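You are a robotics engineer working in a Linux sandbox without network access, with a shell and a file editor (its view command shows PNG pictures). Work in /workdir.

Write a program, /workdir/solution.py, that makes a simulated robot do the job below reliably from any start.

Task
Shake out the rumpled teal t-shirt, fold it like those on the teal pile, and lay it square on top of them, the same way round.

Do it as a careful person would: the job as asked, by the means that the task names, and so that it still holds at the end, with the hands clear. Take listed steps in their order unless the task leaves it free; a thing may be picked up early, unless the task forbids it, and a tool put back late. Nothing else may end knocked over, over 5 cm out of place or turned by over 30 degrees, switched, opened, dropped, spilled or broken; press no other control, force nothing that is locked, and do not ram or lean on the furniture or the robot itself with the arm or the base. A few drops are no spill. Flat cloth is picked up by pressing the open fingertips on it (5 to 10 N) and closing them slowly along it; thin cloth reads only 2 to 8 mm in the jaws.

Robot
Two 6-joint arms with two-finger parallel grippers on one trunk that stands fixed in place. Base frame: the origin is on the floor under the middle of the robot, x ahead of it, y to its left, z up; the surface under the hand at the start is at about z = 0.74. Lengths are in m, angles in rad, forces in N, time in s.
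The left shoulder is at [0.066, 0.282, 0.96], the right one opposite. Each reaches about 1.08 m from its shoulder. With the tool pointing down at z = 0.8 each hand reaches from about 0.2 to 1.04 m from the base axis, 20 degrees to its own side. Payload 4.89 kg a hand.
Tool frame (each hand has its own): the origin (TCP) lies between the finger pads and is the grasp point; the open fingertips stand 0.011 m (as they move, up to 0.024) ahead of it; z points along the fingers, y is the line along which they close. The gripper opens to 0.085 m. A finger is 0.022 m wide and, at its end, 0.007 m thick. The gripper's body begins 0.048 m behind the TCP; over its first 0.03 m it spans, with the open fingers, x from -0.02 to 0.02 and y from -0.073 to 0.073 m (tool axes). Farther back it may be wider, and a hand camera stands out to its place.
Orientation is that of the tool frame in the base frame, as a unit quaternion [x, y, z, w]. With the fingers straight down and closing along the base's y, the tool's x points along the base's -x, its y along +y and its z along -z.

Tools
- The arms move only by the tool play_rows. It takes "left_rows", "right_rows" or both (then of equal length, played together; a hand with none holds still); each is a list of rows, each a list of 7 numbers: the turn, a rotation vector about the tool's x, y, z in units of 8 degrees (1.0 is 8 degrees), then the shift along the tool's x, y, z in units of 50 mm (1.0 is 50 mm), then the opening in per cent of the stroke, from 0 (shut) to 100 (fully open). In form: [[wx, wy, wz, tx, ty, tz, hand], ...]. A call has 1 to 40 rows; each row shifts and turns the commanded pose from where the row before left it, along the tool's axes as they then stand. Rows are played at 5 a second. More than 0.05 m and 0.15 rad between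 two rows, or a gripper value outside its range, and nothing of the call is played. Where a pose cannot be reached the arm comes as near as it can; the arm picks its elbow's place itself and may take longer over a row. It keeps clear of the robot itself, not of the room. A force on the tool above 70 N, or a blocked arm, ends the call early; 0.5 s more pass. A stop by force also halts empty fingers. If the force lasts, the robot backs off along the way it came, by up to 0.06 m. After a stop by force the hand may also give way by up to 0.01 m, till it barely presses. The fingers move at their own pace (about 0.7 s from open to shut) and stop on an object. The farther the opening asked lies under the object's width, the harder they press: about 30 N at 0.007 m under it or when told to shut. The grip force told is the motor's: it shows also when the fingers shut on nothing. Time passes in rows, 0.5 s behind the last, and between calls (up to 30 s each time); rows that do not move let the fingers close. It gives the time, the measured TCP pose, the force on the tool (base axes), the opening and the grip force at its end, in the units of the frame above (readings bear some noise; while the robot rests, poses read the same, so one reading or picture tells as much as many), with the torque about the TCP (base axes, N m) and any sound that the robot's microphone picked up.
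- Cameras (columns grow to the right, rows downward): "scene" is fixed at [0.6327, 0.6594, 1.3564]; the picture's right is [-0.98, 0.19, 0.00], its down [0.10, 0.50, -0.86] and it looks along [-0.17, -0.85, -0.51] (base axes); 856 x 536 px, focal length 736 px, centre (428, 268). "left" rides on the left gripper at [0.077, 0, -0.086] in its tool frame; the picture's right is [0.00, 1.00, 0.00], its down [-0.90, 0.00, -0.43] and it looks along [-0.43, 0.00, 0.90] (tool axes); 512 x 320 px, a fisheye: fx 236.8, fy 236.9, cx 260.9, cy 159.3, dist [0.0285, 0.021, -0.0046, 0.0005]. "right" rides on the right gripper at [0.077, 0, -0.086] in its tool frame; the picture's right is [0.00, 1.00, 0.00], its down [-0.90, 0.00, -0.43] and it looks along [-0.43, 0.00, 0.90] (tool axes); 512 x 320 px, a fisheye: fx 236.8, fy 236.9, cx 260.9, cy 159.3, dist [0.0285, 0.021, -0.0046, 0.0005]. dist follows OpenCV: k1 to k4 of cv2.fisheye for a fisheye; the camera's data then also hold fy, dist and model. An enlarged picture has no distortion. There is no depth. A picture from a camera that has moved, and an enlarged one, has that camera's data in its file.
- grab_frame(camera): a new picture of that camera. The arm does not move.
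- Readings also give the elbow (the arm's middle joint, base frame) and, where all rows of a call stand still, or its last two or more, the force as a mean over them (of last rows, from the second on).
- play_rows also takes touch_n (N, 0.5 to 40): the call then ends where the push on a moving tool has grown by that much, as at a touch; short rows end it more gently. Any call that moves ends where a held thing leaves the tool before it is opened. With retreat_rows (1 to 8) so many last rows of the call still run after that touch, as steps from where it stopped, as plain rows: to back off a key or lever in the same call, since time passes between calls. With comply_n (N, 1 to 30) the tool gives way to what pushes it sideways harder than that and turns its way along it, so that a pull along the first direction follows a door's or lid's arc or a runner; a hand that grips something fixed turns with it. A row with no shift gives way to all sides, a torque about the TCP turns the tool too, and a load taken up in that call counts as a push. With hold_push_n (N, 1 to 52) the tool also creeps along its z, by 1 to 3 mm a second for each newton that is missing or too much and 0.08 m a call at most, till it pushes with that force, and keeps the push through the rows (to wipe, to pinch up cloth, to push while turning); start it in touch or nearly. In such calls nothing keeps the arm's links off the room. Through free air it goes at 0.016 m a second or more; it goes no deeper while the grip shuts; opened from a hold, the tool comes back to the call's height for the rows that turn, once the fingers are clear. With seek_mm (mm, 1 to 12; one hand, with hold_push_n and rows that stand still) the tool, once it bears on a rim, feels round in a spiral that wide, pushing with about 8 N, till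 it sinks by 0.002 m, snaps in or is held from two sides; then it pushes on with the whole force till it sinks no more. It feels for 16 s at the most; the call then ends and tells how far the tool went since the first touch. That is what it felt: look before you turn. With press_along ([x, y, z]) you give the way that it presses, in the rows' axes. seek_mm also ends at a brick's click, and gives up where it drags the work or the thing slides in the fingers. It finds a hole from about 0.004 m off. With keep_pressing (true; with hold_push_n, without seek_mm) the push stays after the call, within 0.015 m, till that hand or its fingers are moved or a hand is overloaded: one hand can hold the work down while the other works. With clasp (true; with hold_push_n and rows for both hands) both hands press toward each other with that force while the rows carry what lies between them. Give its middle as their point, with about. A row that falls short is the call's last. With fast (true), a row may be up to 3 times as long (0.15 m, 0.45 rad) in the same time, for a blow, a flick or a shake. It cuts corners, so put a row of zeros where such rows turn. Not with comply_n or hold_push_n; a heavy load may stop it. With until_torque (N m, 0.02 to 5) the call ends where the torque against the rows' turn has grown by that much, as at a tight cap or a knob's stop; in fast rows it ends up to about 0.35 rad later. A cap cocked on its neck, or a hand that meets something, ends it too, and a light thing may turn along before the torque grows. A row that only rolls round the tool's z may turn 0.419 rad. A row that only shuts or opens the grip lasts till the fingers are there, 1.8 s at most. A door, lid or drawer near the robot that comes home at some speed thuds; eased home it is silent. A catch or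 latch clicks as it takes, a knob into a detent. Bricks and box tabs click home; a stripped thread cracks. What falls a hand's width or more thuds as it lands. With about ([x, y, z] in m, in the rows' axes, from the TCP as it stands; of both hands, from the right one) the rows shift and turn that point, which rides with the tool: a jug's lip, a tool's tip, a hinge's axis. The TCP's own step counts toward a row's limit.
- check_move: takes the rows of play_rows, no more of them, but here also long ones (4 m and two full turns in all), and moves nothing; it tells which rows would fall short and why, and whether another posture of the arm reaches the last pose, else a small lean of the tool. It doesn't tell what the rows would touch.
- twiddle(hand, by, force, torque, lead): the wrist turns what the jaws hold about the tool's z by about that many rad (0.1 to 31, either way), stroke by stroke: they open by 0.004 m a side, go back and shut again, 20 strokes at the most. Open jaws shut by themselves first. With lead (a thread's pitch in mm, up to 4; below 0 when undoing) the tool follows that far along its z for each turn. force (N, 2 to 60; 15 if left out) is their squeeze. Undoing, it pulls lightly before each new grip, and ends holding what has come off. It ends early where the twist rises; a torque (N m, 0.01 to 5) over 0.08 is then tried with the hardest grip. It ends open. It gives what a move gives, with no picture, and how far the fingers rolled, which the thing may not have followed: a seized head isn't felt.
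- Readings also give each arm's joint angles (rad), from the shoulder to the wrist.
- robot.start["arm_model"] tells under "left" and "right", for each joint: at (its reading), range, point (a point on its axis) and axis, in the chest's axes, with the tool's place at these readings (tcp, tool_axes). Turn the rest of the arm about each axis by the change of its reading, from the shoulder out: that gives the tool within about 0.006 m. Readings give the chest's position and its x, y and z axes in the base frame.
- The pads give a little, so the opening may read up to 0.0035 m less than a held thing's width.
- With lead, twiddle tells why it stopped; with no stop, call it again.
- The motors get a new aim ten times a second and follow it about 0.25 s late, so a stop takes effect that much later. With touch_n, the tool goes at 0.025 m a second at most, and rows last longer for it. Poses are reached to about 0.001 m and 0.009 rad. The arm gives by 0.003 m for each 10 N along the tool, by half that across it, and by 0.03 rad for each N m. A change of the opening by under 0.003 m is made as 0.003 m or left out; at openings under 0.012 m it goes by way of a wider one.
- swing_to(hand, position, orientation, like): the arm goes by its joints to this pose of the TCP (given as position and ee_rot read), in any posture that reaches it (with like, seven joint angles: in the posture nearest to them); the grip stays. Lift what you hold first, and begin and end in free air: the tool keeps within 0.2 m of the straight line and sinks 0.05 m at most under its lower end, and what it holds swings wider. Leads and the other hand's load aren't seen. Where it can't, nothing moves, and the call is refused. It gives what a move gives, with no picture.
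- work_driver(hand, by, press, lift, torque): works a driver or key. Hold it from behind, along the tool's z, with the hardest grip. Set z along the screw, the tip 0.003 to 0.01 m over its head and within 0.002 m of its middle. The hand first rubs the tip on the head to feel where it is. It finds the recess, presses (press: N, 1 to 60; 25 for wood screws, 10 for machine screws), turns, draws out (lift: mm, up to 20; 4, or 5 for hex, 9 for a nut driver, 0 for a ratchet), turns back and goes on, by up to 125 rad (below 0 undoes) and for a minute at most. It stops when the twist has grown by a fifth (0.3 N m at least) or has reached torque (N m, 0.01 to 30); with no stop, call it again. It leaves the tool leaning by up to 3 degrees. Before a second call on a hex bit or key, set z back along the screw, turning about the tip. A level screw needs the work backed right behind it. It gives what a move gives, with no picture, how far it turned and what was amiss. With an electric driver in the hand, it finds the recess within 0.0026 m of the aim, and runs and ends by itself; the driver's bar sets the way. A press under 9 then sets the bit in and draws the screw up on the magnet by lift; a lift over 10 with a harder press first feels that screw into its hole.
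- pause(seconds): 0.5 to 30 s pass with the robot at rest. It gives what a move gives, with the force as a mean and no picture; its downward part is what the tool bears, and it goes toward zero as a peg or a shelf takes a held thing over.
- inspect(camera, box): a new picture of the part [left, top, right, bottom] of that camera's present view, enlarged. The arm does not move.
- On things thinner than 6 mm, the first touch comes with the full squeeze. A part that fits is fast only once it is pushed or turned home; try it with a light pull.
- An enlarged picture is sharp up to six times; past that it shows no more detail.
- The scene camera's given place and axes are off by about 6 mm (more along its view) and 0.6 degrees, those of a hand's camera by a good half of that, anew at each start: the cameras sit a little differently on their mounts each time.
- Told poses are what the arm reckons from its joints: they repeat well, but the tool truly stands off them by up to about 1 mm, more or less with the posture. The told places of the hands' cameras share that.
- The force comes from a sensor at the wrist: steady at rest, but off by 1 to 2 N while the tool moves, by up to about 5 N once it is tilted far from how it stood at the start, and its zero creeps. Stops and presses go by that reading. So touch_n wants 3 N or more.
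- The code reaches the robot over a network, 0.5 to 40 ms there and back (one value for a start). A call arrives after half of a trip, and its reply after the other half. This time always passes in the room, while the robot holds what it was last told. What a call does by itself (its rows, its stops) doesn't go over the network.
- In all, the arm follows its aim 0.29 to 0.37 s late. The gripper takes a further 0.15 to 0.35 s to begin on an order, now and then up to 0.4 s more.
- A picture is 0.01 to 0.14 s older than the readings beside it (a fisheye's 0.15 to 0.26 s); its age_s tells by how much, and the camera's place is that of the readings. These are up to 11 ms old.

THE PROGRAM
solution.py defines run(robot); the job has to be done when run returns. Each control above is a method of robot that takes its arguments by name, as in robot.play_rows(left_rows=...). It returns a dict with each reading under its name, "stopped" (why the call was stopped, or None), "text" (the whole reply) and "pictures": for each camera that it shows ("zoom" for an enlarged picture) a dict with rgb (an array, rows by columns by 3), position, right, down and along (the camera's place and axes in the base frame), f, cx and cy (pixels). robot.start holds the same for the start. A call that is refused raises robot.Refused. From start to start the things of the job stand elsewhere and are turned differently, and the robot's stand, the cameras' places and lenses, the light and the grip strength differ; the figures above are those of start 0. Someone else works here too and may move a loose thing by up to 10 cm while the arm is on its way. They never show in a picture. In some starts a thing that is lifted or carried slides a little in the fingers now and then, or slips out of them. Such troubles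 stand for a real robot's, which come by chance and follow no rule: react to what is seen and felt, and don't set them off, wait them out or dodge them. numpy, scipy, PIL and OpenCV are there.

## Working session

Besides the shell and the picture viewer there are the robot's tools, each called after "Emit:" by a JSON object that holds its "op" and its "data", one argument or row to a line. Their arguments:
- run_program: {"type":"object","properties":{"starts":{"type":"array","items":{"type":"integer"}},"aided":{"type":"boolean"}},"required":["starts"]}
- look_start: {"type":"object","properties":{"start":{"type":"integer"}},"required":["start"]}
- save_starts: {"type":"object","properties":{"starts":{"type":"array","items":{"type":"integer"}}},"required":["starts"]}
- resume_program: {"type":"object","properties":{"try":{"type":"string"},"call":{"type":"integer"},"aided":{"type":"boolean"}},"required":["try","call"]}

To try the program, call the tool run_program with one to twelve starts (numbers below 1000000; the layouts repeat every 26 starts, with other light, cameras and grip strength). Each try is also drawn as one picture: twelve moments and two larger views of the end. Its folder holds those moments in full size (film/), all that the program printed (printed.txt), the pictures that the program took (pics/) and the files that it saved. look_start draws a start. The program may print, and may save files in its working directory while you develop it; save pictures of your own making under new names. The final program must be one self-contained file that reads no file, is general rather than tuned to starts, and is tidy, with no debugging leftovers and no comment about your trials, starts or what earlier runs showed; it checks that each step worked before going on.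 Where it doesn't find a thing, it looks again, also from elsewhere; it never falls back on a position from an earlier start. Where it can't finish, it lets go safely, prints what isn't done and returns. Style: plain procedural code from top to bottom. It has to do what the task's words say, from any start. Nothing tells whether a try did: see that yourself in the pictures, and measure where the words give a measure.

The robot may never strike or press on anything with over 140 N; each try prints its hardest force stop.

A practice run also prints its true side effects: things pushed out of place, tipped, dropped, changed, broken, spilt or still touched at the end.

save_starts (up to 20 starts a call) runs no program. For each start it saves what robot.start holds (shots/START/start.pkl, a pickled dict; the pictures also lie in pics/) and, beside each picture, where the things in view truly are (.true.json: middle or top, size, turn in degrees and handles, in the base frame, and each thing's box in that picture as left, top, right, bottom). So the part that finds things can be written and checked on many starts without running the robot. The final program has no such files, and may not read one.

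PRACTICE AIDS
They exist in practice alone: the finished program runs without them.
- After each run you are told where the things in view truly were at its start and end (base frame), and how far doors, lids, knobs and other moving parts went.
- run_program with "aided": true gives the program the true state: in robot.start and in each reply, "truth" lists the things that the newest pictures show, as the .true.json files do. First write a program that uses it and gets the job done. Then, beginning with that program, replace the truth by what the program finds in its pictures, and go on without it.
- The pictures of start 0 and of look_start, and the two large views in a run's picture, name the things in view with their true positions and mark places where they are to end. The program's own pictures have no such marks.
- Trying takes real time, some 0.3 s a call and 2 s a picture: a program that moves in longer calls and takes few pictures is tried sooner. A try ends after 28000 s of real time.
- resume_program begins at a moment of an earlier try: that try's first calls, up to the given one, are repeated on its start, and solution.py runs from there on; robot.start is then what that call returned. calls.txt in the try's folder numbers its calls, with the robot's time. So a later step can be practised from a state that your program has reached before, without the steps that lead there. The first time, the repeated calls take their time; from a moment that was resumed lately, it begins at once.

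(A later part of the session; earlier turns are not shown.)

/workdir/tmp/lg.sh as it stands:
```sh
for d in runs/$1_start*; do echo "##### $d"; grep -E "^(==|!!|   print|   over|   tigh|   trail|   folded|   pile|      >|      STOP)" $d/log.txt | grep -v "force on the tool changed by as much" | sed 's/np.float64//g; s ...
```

```bash
cd /workdir; sh tmp/lg.sh 020 | cut -c1-220 | head -300
```

```text
##### runs/020_start0
 P 0.0
== corners 11 ['left'] trail 0.503
 > right hand out of reach, approached as far as the arm can: row 3 (row 3: joint 3 at its end (1 is at the shoulder); short by 0.059 m and 0.0 rad)
!! next_step a hand fell short of its place [('corners', 692), ('trail', 672), ('move', 241)]
== corners 19 ['right']
 > right hand out of reach, approached as far as the arm can: row 1 (row 1: joint 3 at its end (1 is at the shoulder); short by 0.012 m and 0.0 rad)
!! next_step a hand fell short of its place [('corners', 692), ('trail', 675), ('move', 241)]
== corners 20 ['right']
 > right hand out of reach, approached as far as the arm can: row 1 (row 1: joint 3 at its end (1 is at the shoulder); short by 0.031 m and 0.0 rad)
!! next_step a hand fell short of its place [('corners', 692), ('trail', 675), ('move', 241)]
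== corners 21 ['right']
 > right hand out of reach, approached as far as the arm can: row 1 (row 1: joint 3 at its end (1 is at the shoulder); short by 0.028 m and 0.0 rad)
!! next_step a hand fell short of its place [('corners', 692), ('trail', 675), ('move', 241)]
== corners 22 ['right']
 > right hand out of reach, approached as far as the arm can: row 1 (row 1: joint 3 at its end (1 is at the shoulder); short by 0.021 m and 0.0 rad)
!! next_step a hand fell short of its place [('corners', 692), ('trail', 675), ('move', 241)]
== corners 23 ['right']
 > right hand out of reach, approached as far as the arm can: row 1 (row 1: joint 3 at its end (1 is at the shoulder); short by 0.018 m and 0.0 rad)
!! next_step a hand fell short of its place [('corners', 692), ('trail', 675), ('move', 241)]
== corners 24 ['right']
 > right hand out of reach, approached as far as the arm can: row 1 (row 1: joint 3 at its end (1 is at the shoulder); short by 0.011 m and 0.0 rad)
!! next_step a hand fell short of its place [('corners', 692), ('trail', 675), ('move', 241)]
== corners 25 ['right']
 > right hand out of reach, approached as far as the arm can: row 1 (row 1: joint 3 at its end (1 is at the shoulder); short by 0.008 m and 0.0 rad)
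!! next_step a hand fell short of its place [('corners', 692), ('trail', 675), ('move', 241)]
== corners 26 ['right'] trail 0.737 tighten 0.714 P 0.000
== corners 44 ['right'] trail 0.784 tighten 0.743 P 0.0
== corners 62 ['left'] trail 0.747 tighten 0.740 P 0.004
== shoulders 78 tighten 0.605 P 0.009
== turn_over 98 [0.147] P 0.0
== fold_near_side 110 P 0.0 overhang 0.050
== corners 121 ['right'] trail 0.580 trail 0.711 tighten 0.696
##### runs/020_start13
 P 0.0
== corners 11 ['left'] trail 0.606 trail 0.781 tighten 0.723 P 0.0
== corners 35 ['left'] trail 0.689 tighten 0.711 P 0.010
== shoulders 51
!! next_step a pinch caught no cloth [('shoulders', 730), ('pinch', 579)] P 0.010
== shoulders 59 tighten 0.602 P 0.004
== turn_over 79 [0.147] P 0.0
== fold_near_side 91 P 0.0 overhang 0.044
== fold_collar_over 100 P 0.009 folded_frame (([0.644, 0.181, 4.674]), (0.333), (0.331))
== corners 114 ['left'] trail 0.749 tighten 0.698 P 0.000
== corners 132 ['right']
##### runs/020_start17
 P 0.0
== corners 11 ['left'] trail 0.434
 > right hand out of reach, approached as far as the arm can: row 2 (row 2: joint 3 at its end (1 is at the shoulder); short by 0.013 m and 0.0 rad)
!! next_step a hand fell short of its place [('corners', 692), ('trail', 672), ('move', 241)]
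== corners 19 ['right']
 > right hand out of reach, approached as far as the arm can: row 1 (row 1: joint 3 at its end (1 is at the shoulder); short by 0.02 m and 0.0 rad)
!! next_step a hand fell short of its place [('corners', 692), ('trail', 675), ('move', 241)]
== corners 20 ['right']
 > right hand out of reach, approached as far as the arm can: row 1 (row 1: joint 3 at its end (1 is at the shoulder); short by 0.031 m and 0.0 rad)
!! next_step a hand fell short of its place [('corners', 692), ('trail', 675), ('move', 241)]
== corners 21 ['right']
 > right hand out of reach, approached as far as the arm can: row 1 (row 1: joint 3 at its end (1 is at the shoulder); short by 0.065 m and 0.0 rad)
!! next_step a hand fell short of its place [('corners', 692), ('trail', 675), ('move', 241)]
== corners 22 ['right']
 > right hand out of reach, approached as far as the arm can: row 1 (row 1: joint 3 at its end (1 is at the shoulder); short by 0.058 m and 0.0 rad)
!! next_step a hand fell short of its place [('corners', 692), ('trail', 675), ('move', 241)]
== corners 23 ['right']
 > right hand out of reach, approached as far as the arm can: row 1 (row 1: joint 3 at its end (1 is at the shoulder); short by 0.049 m and 0.0 rad)
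!! next_step a hand fell short of its place [('corners', 692), ('trail', 675), ('move', 241)]
== corners 24 ['right']
 > right hand out of reach, approached as far as the arm can: row 1 (row 1: joint 3 at its end (1 is at the shoulder); short by 0.043 m and 0.0 rad)
!! next_step a hand fell short of its place [('corners', 692), ('trail', 675), ('move', 241)]
== corners 25 ['right']
 > right hand out of reach, approached as far as the arm can: row 1 (row 1: joint 3 at its end (1 is at the shoulder); short by 0.035 m and 0.0 rad)
!! next_step a hand fell short of its place [('corners', 692), ('trail', 675), ('move', 241)]
== corners 26 ['right']
 > right hand out of reach, approached as far as the arm can: row 1 (row 1: joint 3 at its end (1 is at the shoulder); short by 0.029 m and 0.0 rad)
!! next_step a hand fell short of its place [('corners', 692), ('trail', 675), ('move', 241)]
== corners 27 ['right']
 > right hand out of reach, approached as far as the arm can: row 1 (row 1: joint 3 at its end (1 is at the shoulder); short by 0.022 m and 0.0 rad)
!! next_step a hand fell short of its place [('corners', 692), ('trail', 675), ('move', 241)]
== corners 28 ['right']
 > right hand out of reach, approached as far as the arm can: row 1 (row 1: joint 3 at its end (1 is at the shoulder); short by 0.017 m and 0.0 rad)
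!! next_step a hand fell short of its place [('corners', 692), ('trail', 675), ('move', 241)]
== corners 29 ['right']
 > right hand out of reach, approached as far as the arm can: row 1 (row 1: joint 3 at its end (1 is at the shoulder); short by 0.01 m and 0.0 rad)
!! next_step a hand fell short of its place [('corners', 692), ('trail', 675), ('move', 241)]
== corners 30 ['right']
 > right hand out of reach, approached as far as the arm can: row 1 (row 1: joint 3 at its end (1 is at the shoulder); short by 0.006 m and 0.0 rad)
!! next_step a hand fell short of its place [('corners', 692), ('trail', 675), ('move', 241)]
== corners 31 ['right'] trail 0.810 tighten 0.807 P 0.0
== corners 49 ['right'] trail 0.758 tighten 0.692 P 0.0
== corners 67 ['left'] trail 0.756 tighten 0.720 P 0.0
== corners 85 ['left'] trail 0.468
!! next_step a place is out of reach [('corners', 694), ('pinch', 560), ('pinch_poses', 552)]
== corners 90 ['left'] trail 0.525
 > right hand out of reach, approached as far as the arm can: row 3 (row 3: joint 3 at its end (1 is at the shoulder); short by 0.086 m and 0.0 rad)
!! next_step a hand fell short of its place [('corners', 692), ('trail', 672), ('move', 241)]
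== corners 98 ['right']
 > right hand out of reach, approached as far as the arm can: row 1 (row 1: joint 3 at its end (1 is at the shoulder); short by 0.011 m and 0.0 rad)
!! next_step a hand fell short of its place [('corners', 692), ('trail', 675), ('move', 241)]
== corners 99 ['right']
 > right hand out of reach, approached as far as the arm can: row 1 (row 1: joint 3 at its end (1 is at the shoulder); short by 0.02 m and 0.0 rad)
!! next_step a hand fell short of its place [('corners', 692), ('trail', 675), ('move', 241)]
== corners 100 ['right']
 > right hand out of reach, approached as far as the arm can: row 1 (row 1: joint 3 at its end (1 is at the shoulder); short by 0.042 m and 0.0 rad)
!! next_step a hand fell short of its place [('corners', 692), ('trail', 675), ('move', 241)]
== corners 101 ['right']
 > right hand out of reach, approached as far as the arm can: row 1 (row 1: joint 3 at its end (1 is at the shoulder); short by 0.034 m and 0.0 rad)
!! next_step a hand fell short of its place [('corners', 692), ('trail', 675), ('move', 241)]
== corners 102 ['right']
 > right hand out of reach, approached as far as the arm can: row 1 (row 1: joint 3 at its end (1 is at the shoulder); short by 0.026 m and 0.0 rad)
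!! next_step a hand fell short of its place [('corners', 692), ('trail', 675), ('move', 241)]
== corners 103 ['right']
 > right hand out of reach, approached as far as the arm can: row 1 (row 1: joint 3 at its end (1 is at the shoulder); short by 0.02 m and 0.0 rad)
!! next_step a hand fell short of its place [('corners', 692), ('trail', 675), ('move', 241)]
== corners 104 ['right']
 > right hand out of reach, approached as far as the arm can: row 1 (row 1: joint 3 at its end (1 is at the shoulder); short by 0.012 m and 0.0 rad)
!! next_step a hand fell short of its place [('corners', 692), ('trail', 675), ('move', 241)]
== corners 105 ['right']
 > right hand out of reach, approached as far as the arm can: row 1 (row 1: joint 3 at its end (1 is at the shoulder); short by 0.008 m and 0.0 rad)
!! next_step a hand fell short of its place [('corners', 692), ('trail', 675), ('move', 241)]
== corners 106 ['right'] trail 0.728 tighten 0.723 P 0.0
== shoulders 122
##### runs/020_start22
 P 0.0
== corners 11 ['left'] trail 0.412
 > right hand out of reach, approached as far as the arm can: row 3 (row 3: joint 3 at its end (1 is at the shoulder); short by 0.107 m and 0.0 rad)
!! next_step a hand fell short of its place [('corners', 692), ('trail', 672), ('move', 241)]
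== corners 19 ['right']
 > right hand out of reach, approached as far as the arm can: row 1 (row 1: joint 3 at its end (1 is at the shoulder); short by 0.018 m and 0.0 rad)
!! next_step a hand fell short of its place [('corners', 692), ('trail', 675), ('move', 241)]
== corners 20 ['right']
 > right hand out of reach, approached as far as the arm can: row 1 (row 1: joint 3 at its end (1 is at the shoulder); short by 0.025 m and 0.0 rad)
!! next_step a hand fell short of its place [('corners', 692), ('trail', 675), ('move', 241)]
== corners 21 ['right']
 > right hand out of reach, approached as far as the arm can: row 1 (row 1: joint 3 at its end (1 is at the shoulder); short by 0.054 m and 0.0 rad)
!! next_step a hand fell short of its place [('corners', 692), ('trail', 675), ('move', 241)]
== corners 22 ['right']
 > right hand out of reach, approached as far as the arm can: row 1 (row 1: joint 3 at its end (1 is at the shoulder); short by 0.046 m and 0.0 rad)
!! next_step a hand fell short of its place [('corners', 692), ('trail', 675), ('move', 241)]
== corners 23 ['right']
 > right hand out of reach, approached as far as the arm can: row 1 (row 1: joint 3 at its end (1 is at the shoulder); short by 0.043 m and 0.0 rad)
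!! next_step a hand fell short of its place [('corners', 692), ('trail', 675), ('move', 241)]
== corners 24 ['right']
 > right hand out of reach, approached as far as the arm can: row 1 (row 1: joint 3 at its end (1 is at the shoulder); short by 0.035 m and 0.0 rad)
!! next_step a hand fell short of its place [('corners', 692), ('trail', 675), ('move', 241)]
== corners 25 ['right']
 > right hand out of reach, approached as far as the arm can: row 1 (row 1: joint 3 at its end (1 is at the shoulder); short by 0.029 m and 0.0 rad)
!! next_step a hand fell short of its place [('corners', 692), ('trail', 675), ('move', 241)]
== corners 26 ['right']
 > right hand out of reach, approached as far as the arm can: row 1 (row 1: joint 3 at its end (1 is at the shoulder); short by 0.022 m and 0.0 rad)
!! next_step a hand fell short of its place [('corners', 692), ('trail', 675), ('move', 241)]
== corners 27 ['right']
 > right hand out of reach, approached as far as the arm can: row 1 (row 1: joint 3 at its end (1 is at the shoulder); short by 0.018 m and 0.0 rad)
!! next_step a hand fell short of its place [('corners', 692), ('trail', 675), ('move', 241)]
== corners 28 ['right']
 > right hand out of reach, approached as far as the arm can: row 1 (row 1: joint 3 at its end (1 is at the shoulder); short by 0.011 m and 0.0 rad)
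!! next_step a hand fell short of its place [('corners', 692), ('trail', 675), ('move', 241)]
== corners 29 ['right']
 > right hand out of reach, approached as far as the arm can: row 1 (row 1: joint 3 at its end (1 is at the shoulder); short by 0.008 m and 0.0 rad)
!! next_step a hand fell short of its place [('corners', 692), ('trail', 675), ('move', 241)]
== corners 30 ['right'] trail 0.735 tighten 0.699 P 0.002
== corners 48 ['right'] trail 0.775 tighten 0.729 P 0.003
== corners 66 ['left'] trail 0.793 tighten 0.766 P 0.009
== shoulders 82
 STOP stopped in row 4 (right hand): the held thing left the tool; the commanded pose is now the measured one
!! next_step stopped in row 4 (right hand): the held thing left the tool; the commanded pose is now the measured one [('shoulders', 734), ('hang', 607), ('move', 239)]
== corners 85 ['left'] trail 0.746 tighten 0.737 P 0.004
== corners 103 ['left'] trail 0.664 tighten 0.658 P 0.0
== shoulders 119 tighten 0.590
##### runs/020_start3
 P 0.0
== corners 11 ['left'] trail 0.686 tighten 0.701 P 0.0
== corners 29 ['right'] trail 0.739 tighten 0.732 P 0.0
== corners 47 ['left'] trail 0.735 tighten 0.750 P 0.0
== shoulders 63 tighten 0.622 P 0.0
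== turn_over 83 [0.175] P 0.006
== turn_over 95 [0.147] P 0.0
== fold_near_side 107 P 0.0 overhang 0.033
== fold_collar_over 116 P 0.009 folded_frame (([0.665, 0.169, 3.072]), (0.308), (0.331)) overhang 0.008 folded_frame (([0.667, 0.168, 3.062]), (0.309), (0.326))
== bring_pile 130 [(0.326)] pile [ 0.719 -0.265 1.652]
##### runs/020_start9
 P 0.0
== corners 11 ['left'] trail 0.742 tighten 0.704 P 0.0
== shoulders 27 tighten 0.612 P 0.0
== turn_over 47 [0.175] P 0.007
== turn_over 59 [0.147] P 0.0
== fold_near_side 71 P 0.0 overhang 0.030
== fold_collar_over 80 P 0.009 folded_frame (([0.585, 0.256, 3.149]), (0.316), (0.338))
== corners 94 ['right'] trail 0.529 trail 0.838 tighten 0.766 P 0.010
== corners 120 ['left'] trail 0.707 tighten 0.778
```

```bash
cd /workdir; python3 tmp/sh.py 1.0 4 020:0:109:118 020:3:106:115:127 020:9:70:79:91 020:13:90:99:111; ls runs/020_start9/*.pkl
```

```text
runs/020_start9/003_look.pkl
runs/020_start9/005_look.pkl
runs/020_start9/008_look.pkl
runs/020_start9/014_look.pkl
runs/020_start9/026_look.pkl
runs/020_start9/034_look.pkl
runs/020_start9/046_look.pkl
runs/020_start9/058_look.pkl
runs/020_start9/070_look.pkl
runs/020_start9/079_look.pkl
runs/020_start9/085_look.pkl
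runs/020_start9/091_look.pkl
runs/020_start9/097_look.pkl
runs/020_start9/099_look.pkl
runs/020_start9/105_look.pkl
runs/020_start9/117_look.pkl
runs/020_start9/123_look.pkl
```

View /workdir/tmp/m1.png

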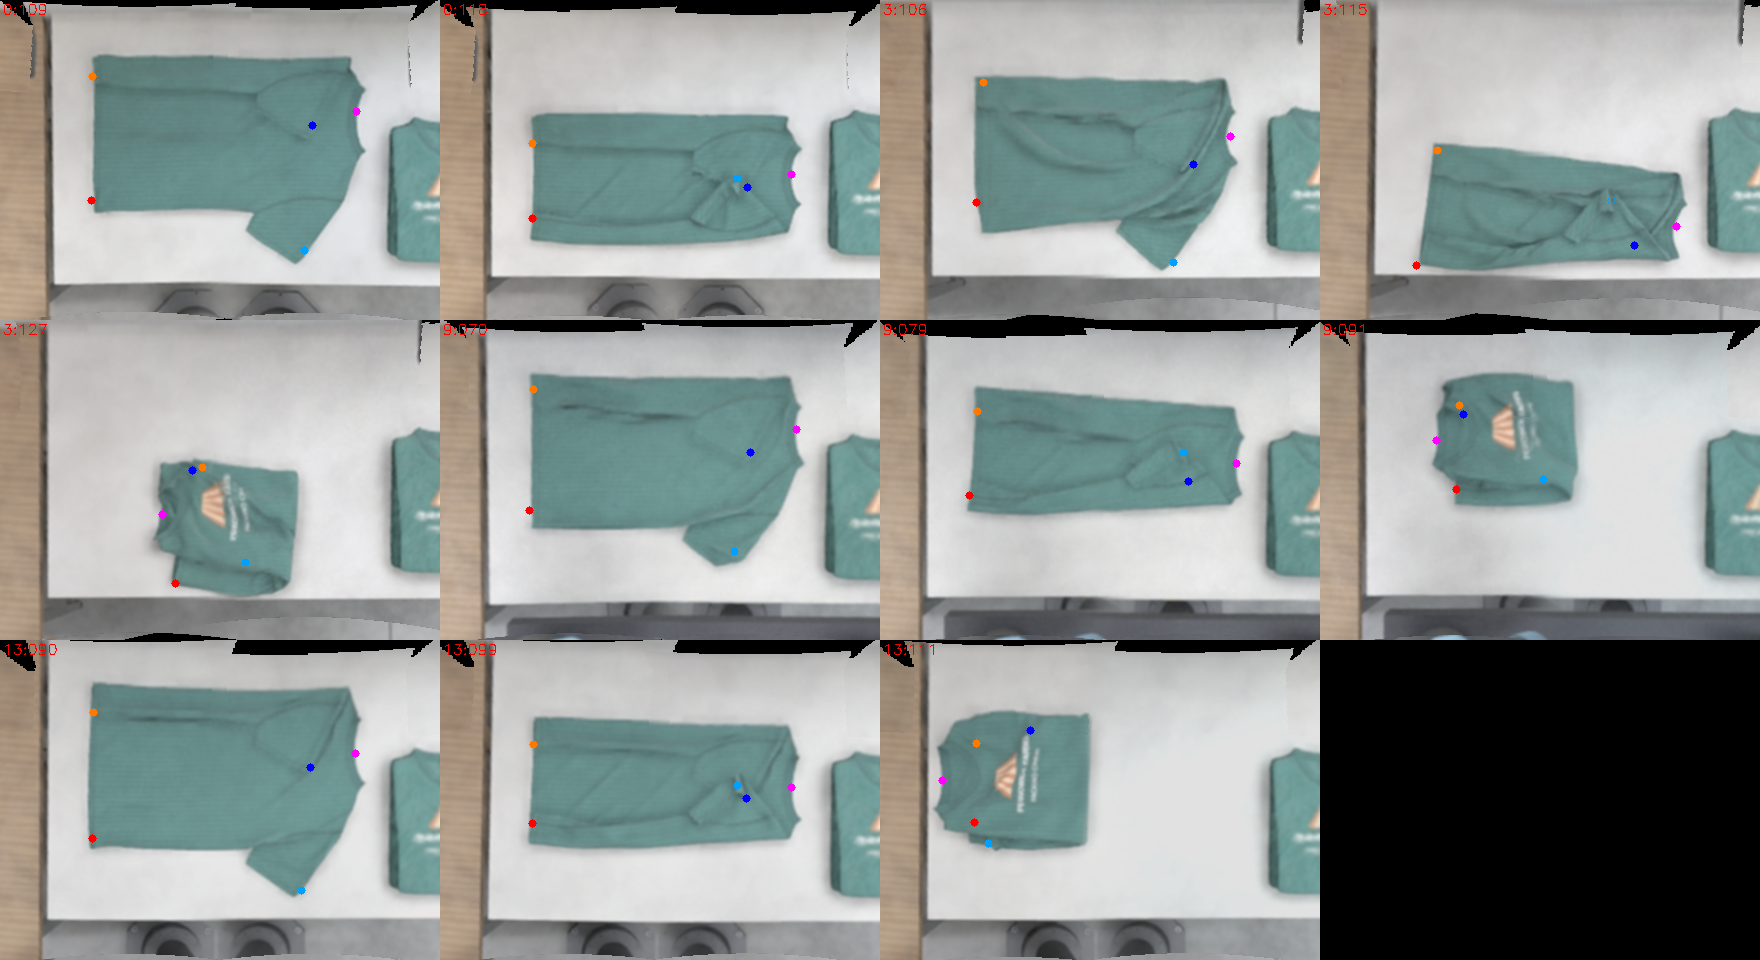

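```bash
cd /workdir; ls runs/020_start13/pics | tr '\n' ' '; sed -n '/== fold_near_side/,/== spread_by_corners/p' runs/020_start13/log.txt | cut -c1-250; cat runs/020_start13/calls.txt | sed -n 76,114p | cut -c1-120
```

```text
000_left.json 000_left.png 000_right.json 000_right.png 000_scene.json 000_scene.png 002_left.json 002_left.png 003_right.json 003_right.png 005_right.json 005_right.png 008_left.json 008_left.png 009_right.json 009_right.png 010_scene.json 010_scene.png 017_right.json 017_right.png 025_left.json 025_left.png 033_scene.json 033_scene.png 035_scene.json 035_scene.png 039_left.json 039_left.png 040_right.json 040_right.png 041_scene.json 041_scene.png 048_right.json 048_right.png 056_scene.json 056_scene.png 058_scene.json 058_scene.png 061_left.json 061_left.png 062_right.json 062_right.png 063_scene.json 063_scene.png 067_scene.json 067_scene.png 070_left.json 070_left.png 071_right.json 071_right.png 072_scene.json 072_scene.png 081_left.json 081_left.png 089_scene.json 089_scene.png 091_scene.json 091_scene.png 094_left.json 094_left.png 095_right.json 095_right.png 096_scene.json 096_scene.png 102_scene.json 102_scene.png 104_scene.json 104_scene.png 107_left.json 107_left.png 108_right.json 108_right.png 109_scene.json 109_scene.png 114_scene.json 114_scene.png 117_left.json 117_left.png 118_right.json 118_right.png 119_scene.json 119_scene.png 123_left.json 123_left.png 124_right.json 124_right.png 127_scene.json 127_scene.png 130_left.json 130_left.png 131_right.json 131_right.png 132_scene.json 132_scene.png 138_right.json 138_right.png 145_scene.json 145_scene.png 147_scene.json 147_scene.png 150_left.json 150_left.png 151_right.json 151_right.png 152_scene.json 152_scene.png == fold_near_side 91 []
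   pinch {'right': ([0.388, -0.235], 88), 'left': ([0.48, 0.285], -2)}
 92 pinch<fold_near_side[4] t=176.8 R1616 | l [0.482, 0.285, 0.833] F[0.9, -0.1, -0.3] w0.0391 | r [0.386, -0.227, 0.832] F[0.3, -0.1, 0.3] w0.0391
 93 pinch<fold_near_side[10] t=180.2 R1645 | l [0.5, 0.284, 0.766] F[-1.0, 0.0, 5.5] w0.0029 | r [0.388, -0.216, 0.766] F[-0.3, -1.6, 5.2] w0.0036
   yaws [89, -1]
 94 fold_near_side<next_step[17] t=184.6 R1692 | l [0.565, 0.284, 0.772] F[-2.4, -0.6, -1.9] w0.0032 | r [0.649, -0.202, 0.775] F[0.3, -0.9, 0.9] w0.0036
 96 release<fold_near_side[7] t=187.0 R1714 | l [0.604, 0.284, 0.852] F[-2.0, -0.6, -2.4] w0.0253 | r [0.689, -0.204, 0.857] F[0.6, -0.6, -0.4] w0.0256
-> both sides in
 97 look<next_step[4] t=188.4 R1715 | l [0.5, 0.202, 1.32] F[0.8, 0.1, -1.4] w0.0851 | r [0.497, -0.237, 1.319] F[1.2, -0.1, 0.3] w0.0851
      T 99 [[0.538, 0.301, 0.75], [0.734, 0.298, 0.747], [0.599, -0.235, 0.75], [0.632, -0.212, 0.77]] [0.627, -0.348, 0.742] 0.58
   fit folded [ 0.534 -0.587  1.589] 0.89
   print_area 0.0
   fit 10 [ 0.634 -0.372 -0.043] all 0.65 neck 0.80 | sh 0.88 sl 0.50 seam 0.50 hem 0.68 | sh 0.73 sl 0.50 seam 0.50 hem 0.84
   overhang 0.04420275917118366
== fold_collar_over 100 []
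   pinch {'left': ([0.516, -0.348], 88), 'right': ([0.756, -0.348], 88)}
101 pinch<fold_collar_over[6] t=191.3 R1722 | l [0.512, -0.341, 0.835] F[0.4, 0.0, 0.9] w0.0471 | r [0.754, -0.34, 0.83] F[0.5, 0.2, 0.2] w0.0471
102 pinch<fold_collar_over[10] t=194.8 R1754 | l [0.513, -0.321, 0.769] F[0.6, -1.0, 5.6] w0.0044 | r [0.758, -0.321, 0.768] F[0.3, -2.1, 7.7] w0.0047
   yaws [-2, -2]
103 fold_collar_over<next_step[9] t=198.1 R1795 | l [0.521, -0.176, 1.03] F[0.3, -0.1, 0.0] w0.0025 | r [0.769, -0.177, 1.03] F[0.1, -0.1, -0.2] w0.0021
      T 105 [[0.539, 0.297, 0.75], [0.738, 0.292, 0.747], [0.611, -0.125, 0.88], [0.575, -0.076, 0.825]] [0.636, -0.196, 1.008] 0.44
106 fold_collar_over<next_step[20] t=203.0 R1865 | l [0.528, 0.353, 0.781] F[2.2, 1.2, 1.4] w0.0025 | r [0.763, 0.303, 0.785] F[-0.3, 0.6, 0.9] w0.0021
108 release<fold_collar_over[7] t=205.4 R1899 | l [0.53, 0.393, 0.861] F[2.5, 0.9, 1.3] w0.0256 | r [0.764, 0.342, 0.864] F[0.0, -0.5, 1.1] w0.0253
-> folded
109 look<next_step[6] t=208.2 R1908 | l [0.498, 0.202, 1.32] F[0.2, 0.2, -1.4] w0.0851 | r [0.502, -0.236, 1.324] F[0.7, -0.4, 0.1] w0.0851
      T 111 [[0.54, 0.294, 0.749], [0.737, 0.289, 0.745], [0.769, 0.156, 0.749], [0.487, 0.26, 0.765]] [0.644, 0.376, 0.742] 0.32
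   fit folded [ 0.542 -0.583  1.579] 0.9
   print_area 0.009062500000000001
   fit folded [ 0.635  0.152 -1.609] 0.62
   folded_frame (array([0.64496364, 0.18187223, 4.67442514]), np.float64(0.3331666666666666), np.float64(0.33187499999999975))
   fit 16 [0.754 0.403 2.114] all 0.29 neck 0.38 | sh 0.82 sl 0.84 seam 0.00 hem 0.50 | sh 0.00 sl 0.00 seam 0.50 hem 0.50
   pinch {'left': ([0.525, 0.365], -39)}
113 pinch<next_step[4] t=210.0 R1915 | l [0.54, 0.352, 0.83] F[0.7, -0.1, 0.6] w0.0604 | r [0.501, -0.236, 1.325] F[0.4, -0.5, 0.7] w0.0851
114 pinch<next_step[10] t=213.4 R1949 | l [0.561, 0.339, 0.767] F[-1.2, 0.4, 11.1] w0.0055 | r [0.502, -0.236, 1.324] F[0.4, -0.4, 0.3] w0.0851
   yaws [51, 0]
== spread_by_corners 114 ['left']
76 153.2 s play_rows
77 153.2 s grab_frame
78 153.3 s grab_frame
79 153.4 s grab_frame
80 155.3 s play_rows
81 158.9 s play_rows
82 162.5 s play_rows
83 165.0 s play_rows
84 165.0 s grab_frame
85 168.6 s play_rows
86 168.6 s grab_frame
87 171.1 s play_rows
88 173.6 s play_rows
89 173.6 s grab_frame
90 173.6 s grab_frame
91 173.7 s grab_frame
92 176.8 s play_rows
93 180.2 s play_rows
94 184.6 s play_rows
95 184.6 s grab_frame
96 187.0 s play_rows
97 188.4 s play_rows
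98 188.4 s grab_frame
99 188.4 s grab_frame
100 188.6 s grab_frame
101 191.3 s play_rows
102 194.8 s play_rows
103 198.1 s play_rows
104 198.1 s grab_frame
105 198.2 s grab_frame
106 203.0 s play_rows
107 203.1 s grab_frame
108 205.4 s play_rows
109 208.2 s play_rows
110 208.2 s grab_frame
111 208.3 s grab_frame
112 208.4 s grab_frame
113 210.0 s play_rows
114 213.4 s play_rows
```

```bash
cd /workdir; python3 - <<'E'
import cv2,numpy as np
d='runs/020_start13/pics/'
def g(n,w=856,h=536): return cv2.resize(cv2.imread(d+n+'.png'),(w,h))
a=np.vstack([np.hstack([g('114_scene'),g('119_scene')]),np.hstack([g('127_scene'),g('132_scene')]),np.hstack([g('123_left'),g('124_right')])])
cv2.imwrite('tmp/m2.png',a)
E
```

```text
(no output)
```

View /workdir/tmp/m2.png

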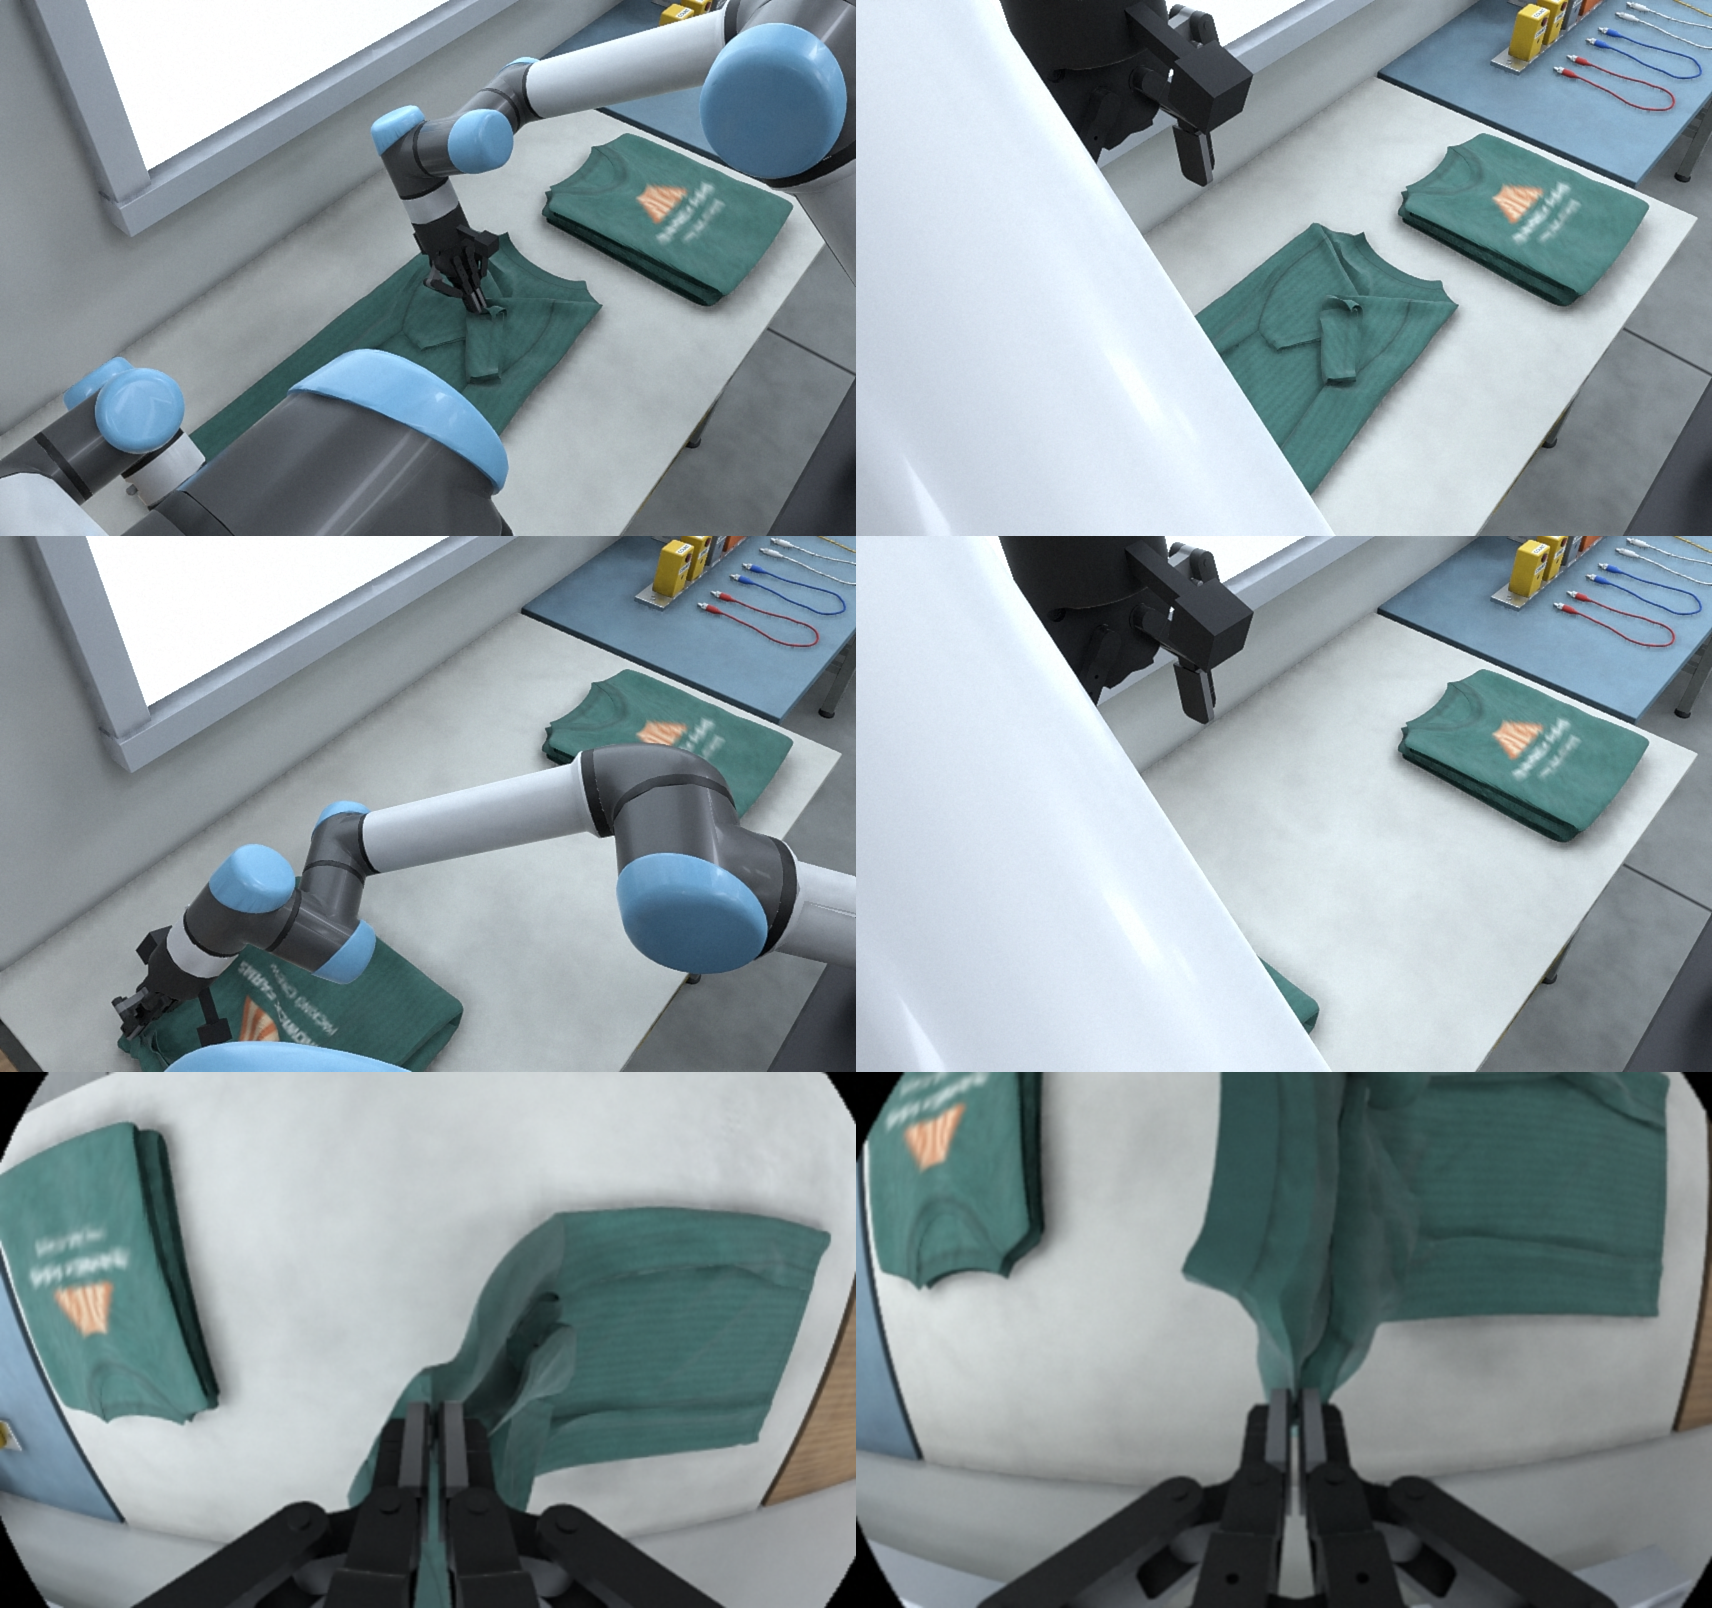

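```bash
cd /workdir; for s in 0 3 9 13; do echo "#### $s"; grep -B6 "== fold_near_side" runs/020_start$s/log.txt | grep -E "^ +T|fit 1" | cut -c1-200; sed -n '/== fold_near_side/,/overhang/p' runs/020_start$s/log.txt | grep -E "pinch|fold_near|^ +T" | cut -c1-170; done; grep -h "near" runs/020_start*/log.txt | grep far | cut -c1-200
```

```text
#### 0
      T 109 [[0.589, 0.403, 0.742], [0.901, 0.399, 0.748], [0.777, -0.151, 0.748], [0.466, -0.131, 0.742]] [0.813, -0.261, 0.742] 0.8
   fit 13 [ 0.8   -0.279 -0.005] all 0.79 neck 0.90 | sh 0.90 sl 0.86 seam 0.74 hem 0.97 | sh 0.60 sl 0.50 seam 0.50 hem 0.81
== fold_near_side 110 []
   pinch {'right': ([0.468, -0.14], 90), 'left': ([0.565, 0.377], 0)}
111 pinch<fold_near_side[4] t=193.4 R2056 | l [0.561, 0.378, 0.834] F[0.1, 0.1, -0.1] w0.0392 | r [0.463, -0.131, 0.835] F[1.3, 0.5, 0.0] w0.0396
112 pinch<fold_near_side[10] t=197.1 R2088 | l [0.586, 0.378, 0.766] F[-1.7, 0.2, 5.8] w0.0022 | r [0.467, -0.121, 0.766] F[0.9, -1.4, 6.2] w0.0025
113 fold_near_side<next_step[20] t=201.9 R2134 | l [0.565, 0.377, 0.772] F[-1.8, -4.4, -2.7] w0.0022 | r [0.656, -0.115, 0.77] F[0.6, 0.0, 4.1] w0.0025
115 release<fold_near_side[7] t=204.4 R2156 | l [0.606, 0.377, 0.852] F[-1.8, -4.6, -3.3] w0.0252 | r [0.697, -0.114, 0.849] F[1.1, -0.3, 0.7] w0.0252
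      T 118 [[0.545, 0.401, 0.753], [0.733, 0.4, 0.748], [0.623, -0.137, 0.748], [0.646, -0.112, 0.771]] [0.656, -0.248, 0.742] 0.61
#### 3
      T 106 [[0.679, 0.496, 0.742], [0.98, 0.478, 0.746], [0.774, -0.048, 0.762], [0.531, 0.002, 0.744]] [0.846, -0.141, 0.742] 0.72
   fit 13 [ 0.847 -0.15  -0.009] all 0.54 neck 0.86 | sh 0.93 sl 0.13 seam 0.51 hem 0.02 | sh 0.85 sl 0.50 seam 0.50 hem 0.05
== fold_near_side 107 []
   pinch {'right': ([0.548, -0.003], 89), 'left': ([0.605, 0.465], -1)}
108 pinch<fold_near_side[4] t=199.8 R1964 | l [0.61, 0.464, 0.834] F[0.6, 0.1, 0.3] w0.0388 | r [0.547, 0.003, 0.833] F[0.5, 0.1, 0.3] w0.0392
109 pinch<fold_near_side[10] t=203.5 R2002 | l [0.624, 0.465, 0.766] F[-1.9, 0.3, 7.5] w0.0027 | r [0.549, 0.017, 0.766] F[0.1, -1.4, 4.9] w0.0036
110 fold_near_side<next_step[21] t=208.5 R2062 | l [0.602, 0.464, 0.771] F[-1.9, 0.8, 1.7] w0.0024 | r [0.686, 0.013, 0.777] F[-2.3, -0.8, 0.3] w0.0032
112 release<fold_near_side[7] t=211.1 R2095 | l [0.642, 0.465, 0.851] F[-1.9, 0.4, 1.7] w0.0256 | r [0.725, 0.012, 0.857] F[-0.8, -1.0, -2.6] w0.0252
      T 115 [[0.522, 0.495, 0.75], [0.809, 0.442, 0.746], [0.573, -0.049, 0.751], [0.685, 0.008, 0.79]] [0.619, -0.155, 0.742] 0.51
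#### 9
      T 70 [[0.412, 0.5, 0.742], [0.714, 0.49, 0.748], [0.558, -0.053, 0.75], [0.309, -0.013, 0.741]] [0.614, -0.167, 0.742] 0.75
   fit 13 [ 0.606 -0.178  0.006] all 0.79 neck 0.84 | sh 0.94 sl 0.45 seam 0.82 hem 0.95 | sh 0.85 sl 0.50 seam 0.50 hem 0.63
== fold_near_side 71 []
   pinch {'right': ([0.312, -0.05], 90), 'left': ([0.372, 0.472], 0)}
 72 pinch<fold_near_side[4] t=130.0 R1240 | l [0.373, 0.479, 0.834] F[-0.7, 0.2, -0.8] w0.0396 | r [0.308, -0.047, 0.834] F[0.4, 0.4, 0.0] w0.0389
 73 pinch<fold_near_side[10] t=133.5 R1261 | l [0.393, 0.484, 0.768] F[-2.1, 0.7, 8.2] w0.0021 | r [0.313, -0.03, 0.766] F[0.4, -1.5, 4.7] w0.0032
 74 fold_near_side<next_step[18] t=138.0 R1308 | l [0.491, 0.471, 0.774] F[1.8, 3.3, 0.0] w0.0021 | r [0.578, -0.023, 0.776] F[-0.7, -0.2, 1.6] w0.0028
 76 release<fold_near_side[7] t=140.5 R1333 | l [0.531, 0.471, 0.854] F[1.8, 3.2, 0.1] w0.026 | r [0.617, -0.022, 0.856] F[-0.7, -0.6, -0.9] w0.026
      T 79 [[0.45, 0.501, 0.75], [0.66, 0.481, 0.748], [0.485, -0.047, 0.745], [0.557, -0.034, 0.764]] [0.53, -0.167, 0.742] 0.55
#### 13
      T 90 [[0.5, 0.301, 0.742], [0.814, 0.297, 0.747], [0.678, -0.246, 0.753], [0.369, -0.223, 0.742]] [0.712, -0.357, 0.742] 0.79
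   fit 13 [ 0.722 -0.374 -0.029] all 0.63 neck 0.85 | sh 0.50 sl 0.55 seam 0.00 hem 0.97 | sh 0.64 sl 0.50 seam 0.50 hem 0.95
== fold_near_side 91 []
   pinch {'right': ([0.388, -0.235], 88), 'left': ([0.48, 0.285], -2)}
 92 pinch<fold_near_side[4] t=176.8 R1616 | l [0.482, 0.285, 0.833] F[0.9, -0.1, -0.3] w0.0391 | r [0.386, -0.227, 0.832] F[0.3, -0.1, 0.3] w0.0391
 93 pinch<fold_near_side[10] t=180.2 R1645 | l [0.5, 0.284, 0.766] F[-1.0, 0.0, 5.5] w0.0029 | r [0.388, -0.216, 0.766] F[-0.3, -1.6, 5.2] w0.0036
 94 fold_near_side<next_step[17] t=184.6 R1692 | l [0.565, 0.284, 0.772] F[-2.4, -0.6, -1.9] w0.0032 | r [0.649, -0.202, 0.775] F[0.3, -0.9, 0.9] w0.0036
 96 release<fold_near_side[7] t=187.0 R1714 | l [0.604, 0.284, 0.852] F[-2.0, -0.6, -2.4] w0.0253 | r [0.689, -0.204, 0.857] F[0.6, -0.6, -0.4] w0.0256
      T 99 [[0.538, 0.301, 0.75], [0.734, 0.298, 0.747], [0.599, -0.235, 0.75], [0.632, -0.212, 0.77]] [0.627, -0.348, 0.742] 0.58
{'near': np.float64(0.3925), 'far': np.float64(1.0925), 'mid': np.float64(0.08124999999999999), 'left': np.float64(0.49750000000000005), 'pile': array([ 0.63357411, -0.48284403,  1.57649749]), 'home':
{'near': np.float64(0.2975), 'far': np.float64(0.9974999999999999), 'mid': np.float64(-0.01750000000000007), 'left': np.float64(0.4075), 'pile': array([ 0.54071168, -0.58237646,  1.58303944]), 'home':
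{'near': np.float64(0.5375), 'far': np.float64(1.2374999999999998), 'mid': np.float64(0.03124999999999989), 'left': np.float64(0.4524999999999999), 'pile': array([ 0.79462184, -0.5378786 ,  1.57032142
{'near': np.float64(0.4475), 'far': np.float64(1.1475), 'mid': np.float64(-0.16625000000000012), 'left': np.float64(0.2549999999999999), 'pile': array([ 0.68664394, -0.73125188,  1.57508408]), 'home':
{'near': np.float64(0.4875), 'far': np.float64(1.1875), 'mid': np.float64(0.1874999999999999), 'left': np.float64(0.6099999999999999), 'pile': array([ 0.73191881, -0.37265575,  1.58464335]), 'home': a
{'near': np.float64(0.19), 'far': np.float64(0.8899999999999999), 'mid': np.float64(0.1762499999999999), 'left': np.float64(0.5999999999999999), 'pile': array([ 0.43029034, -0.38284644,  1.57260281]),
```

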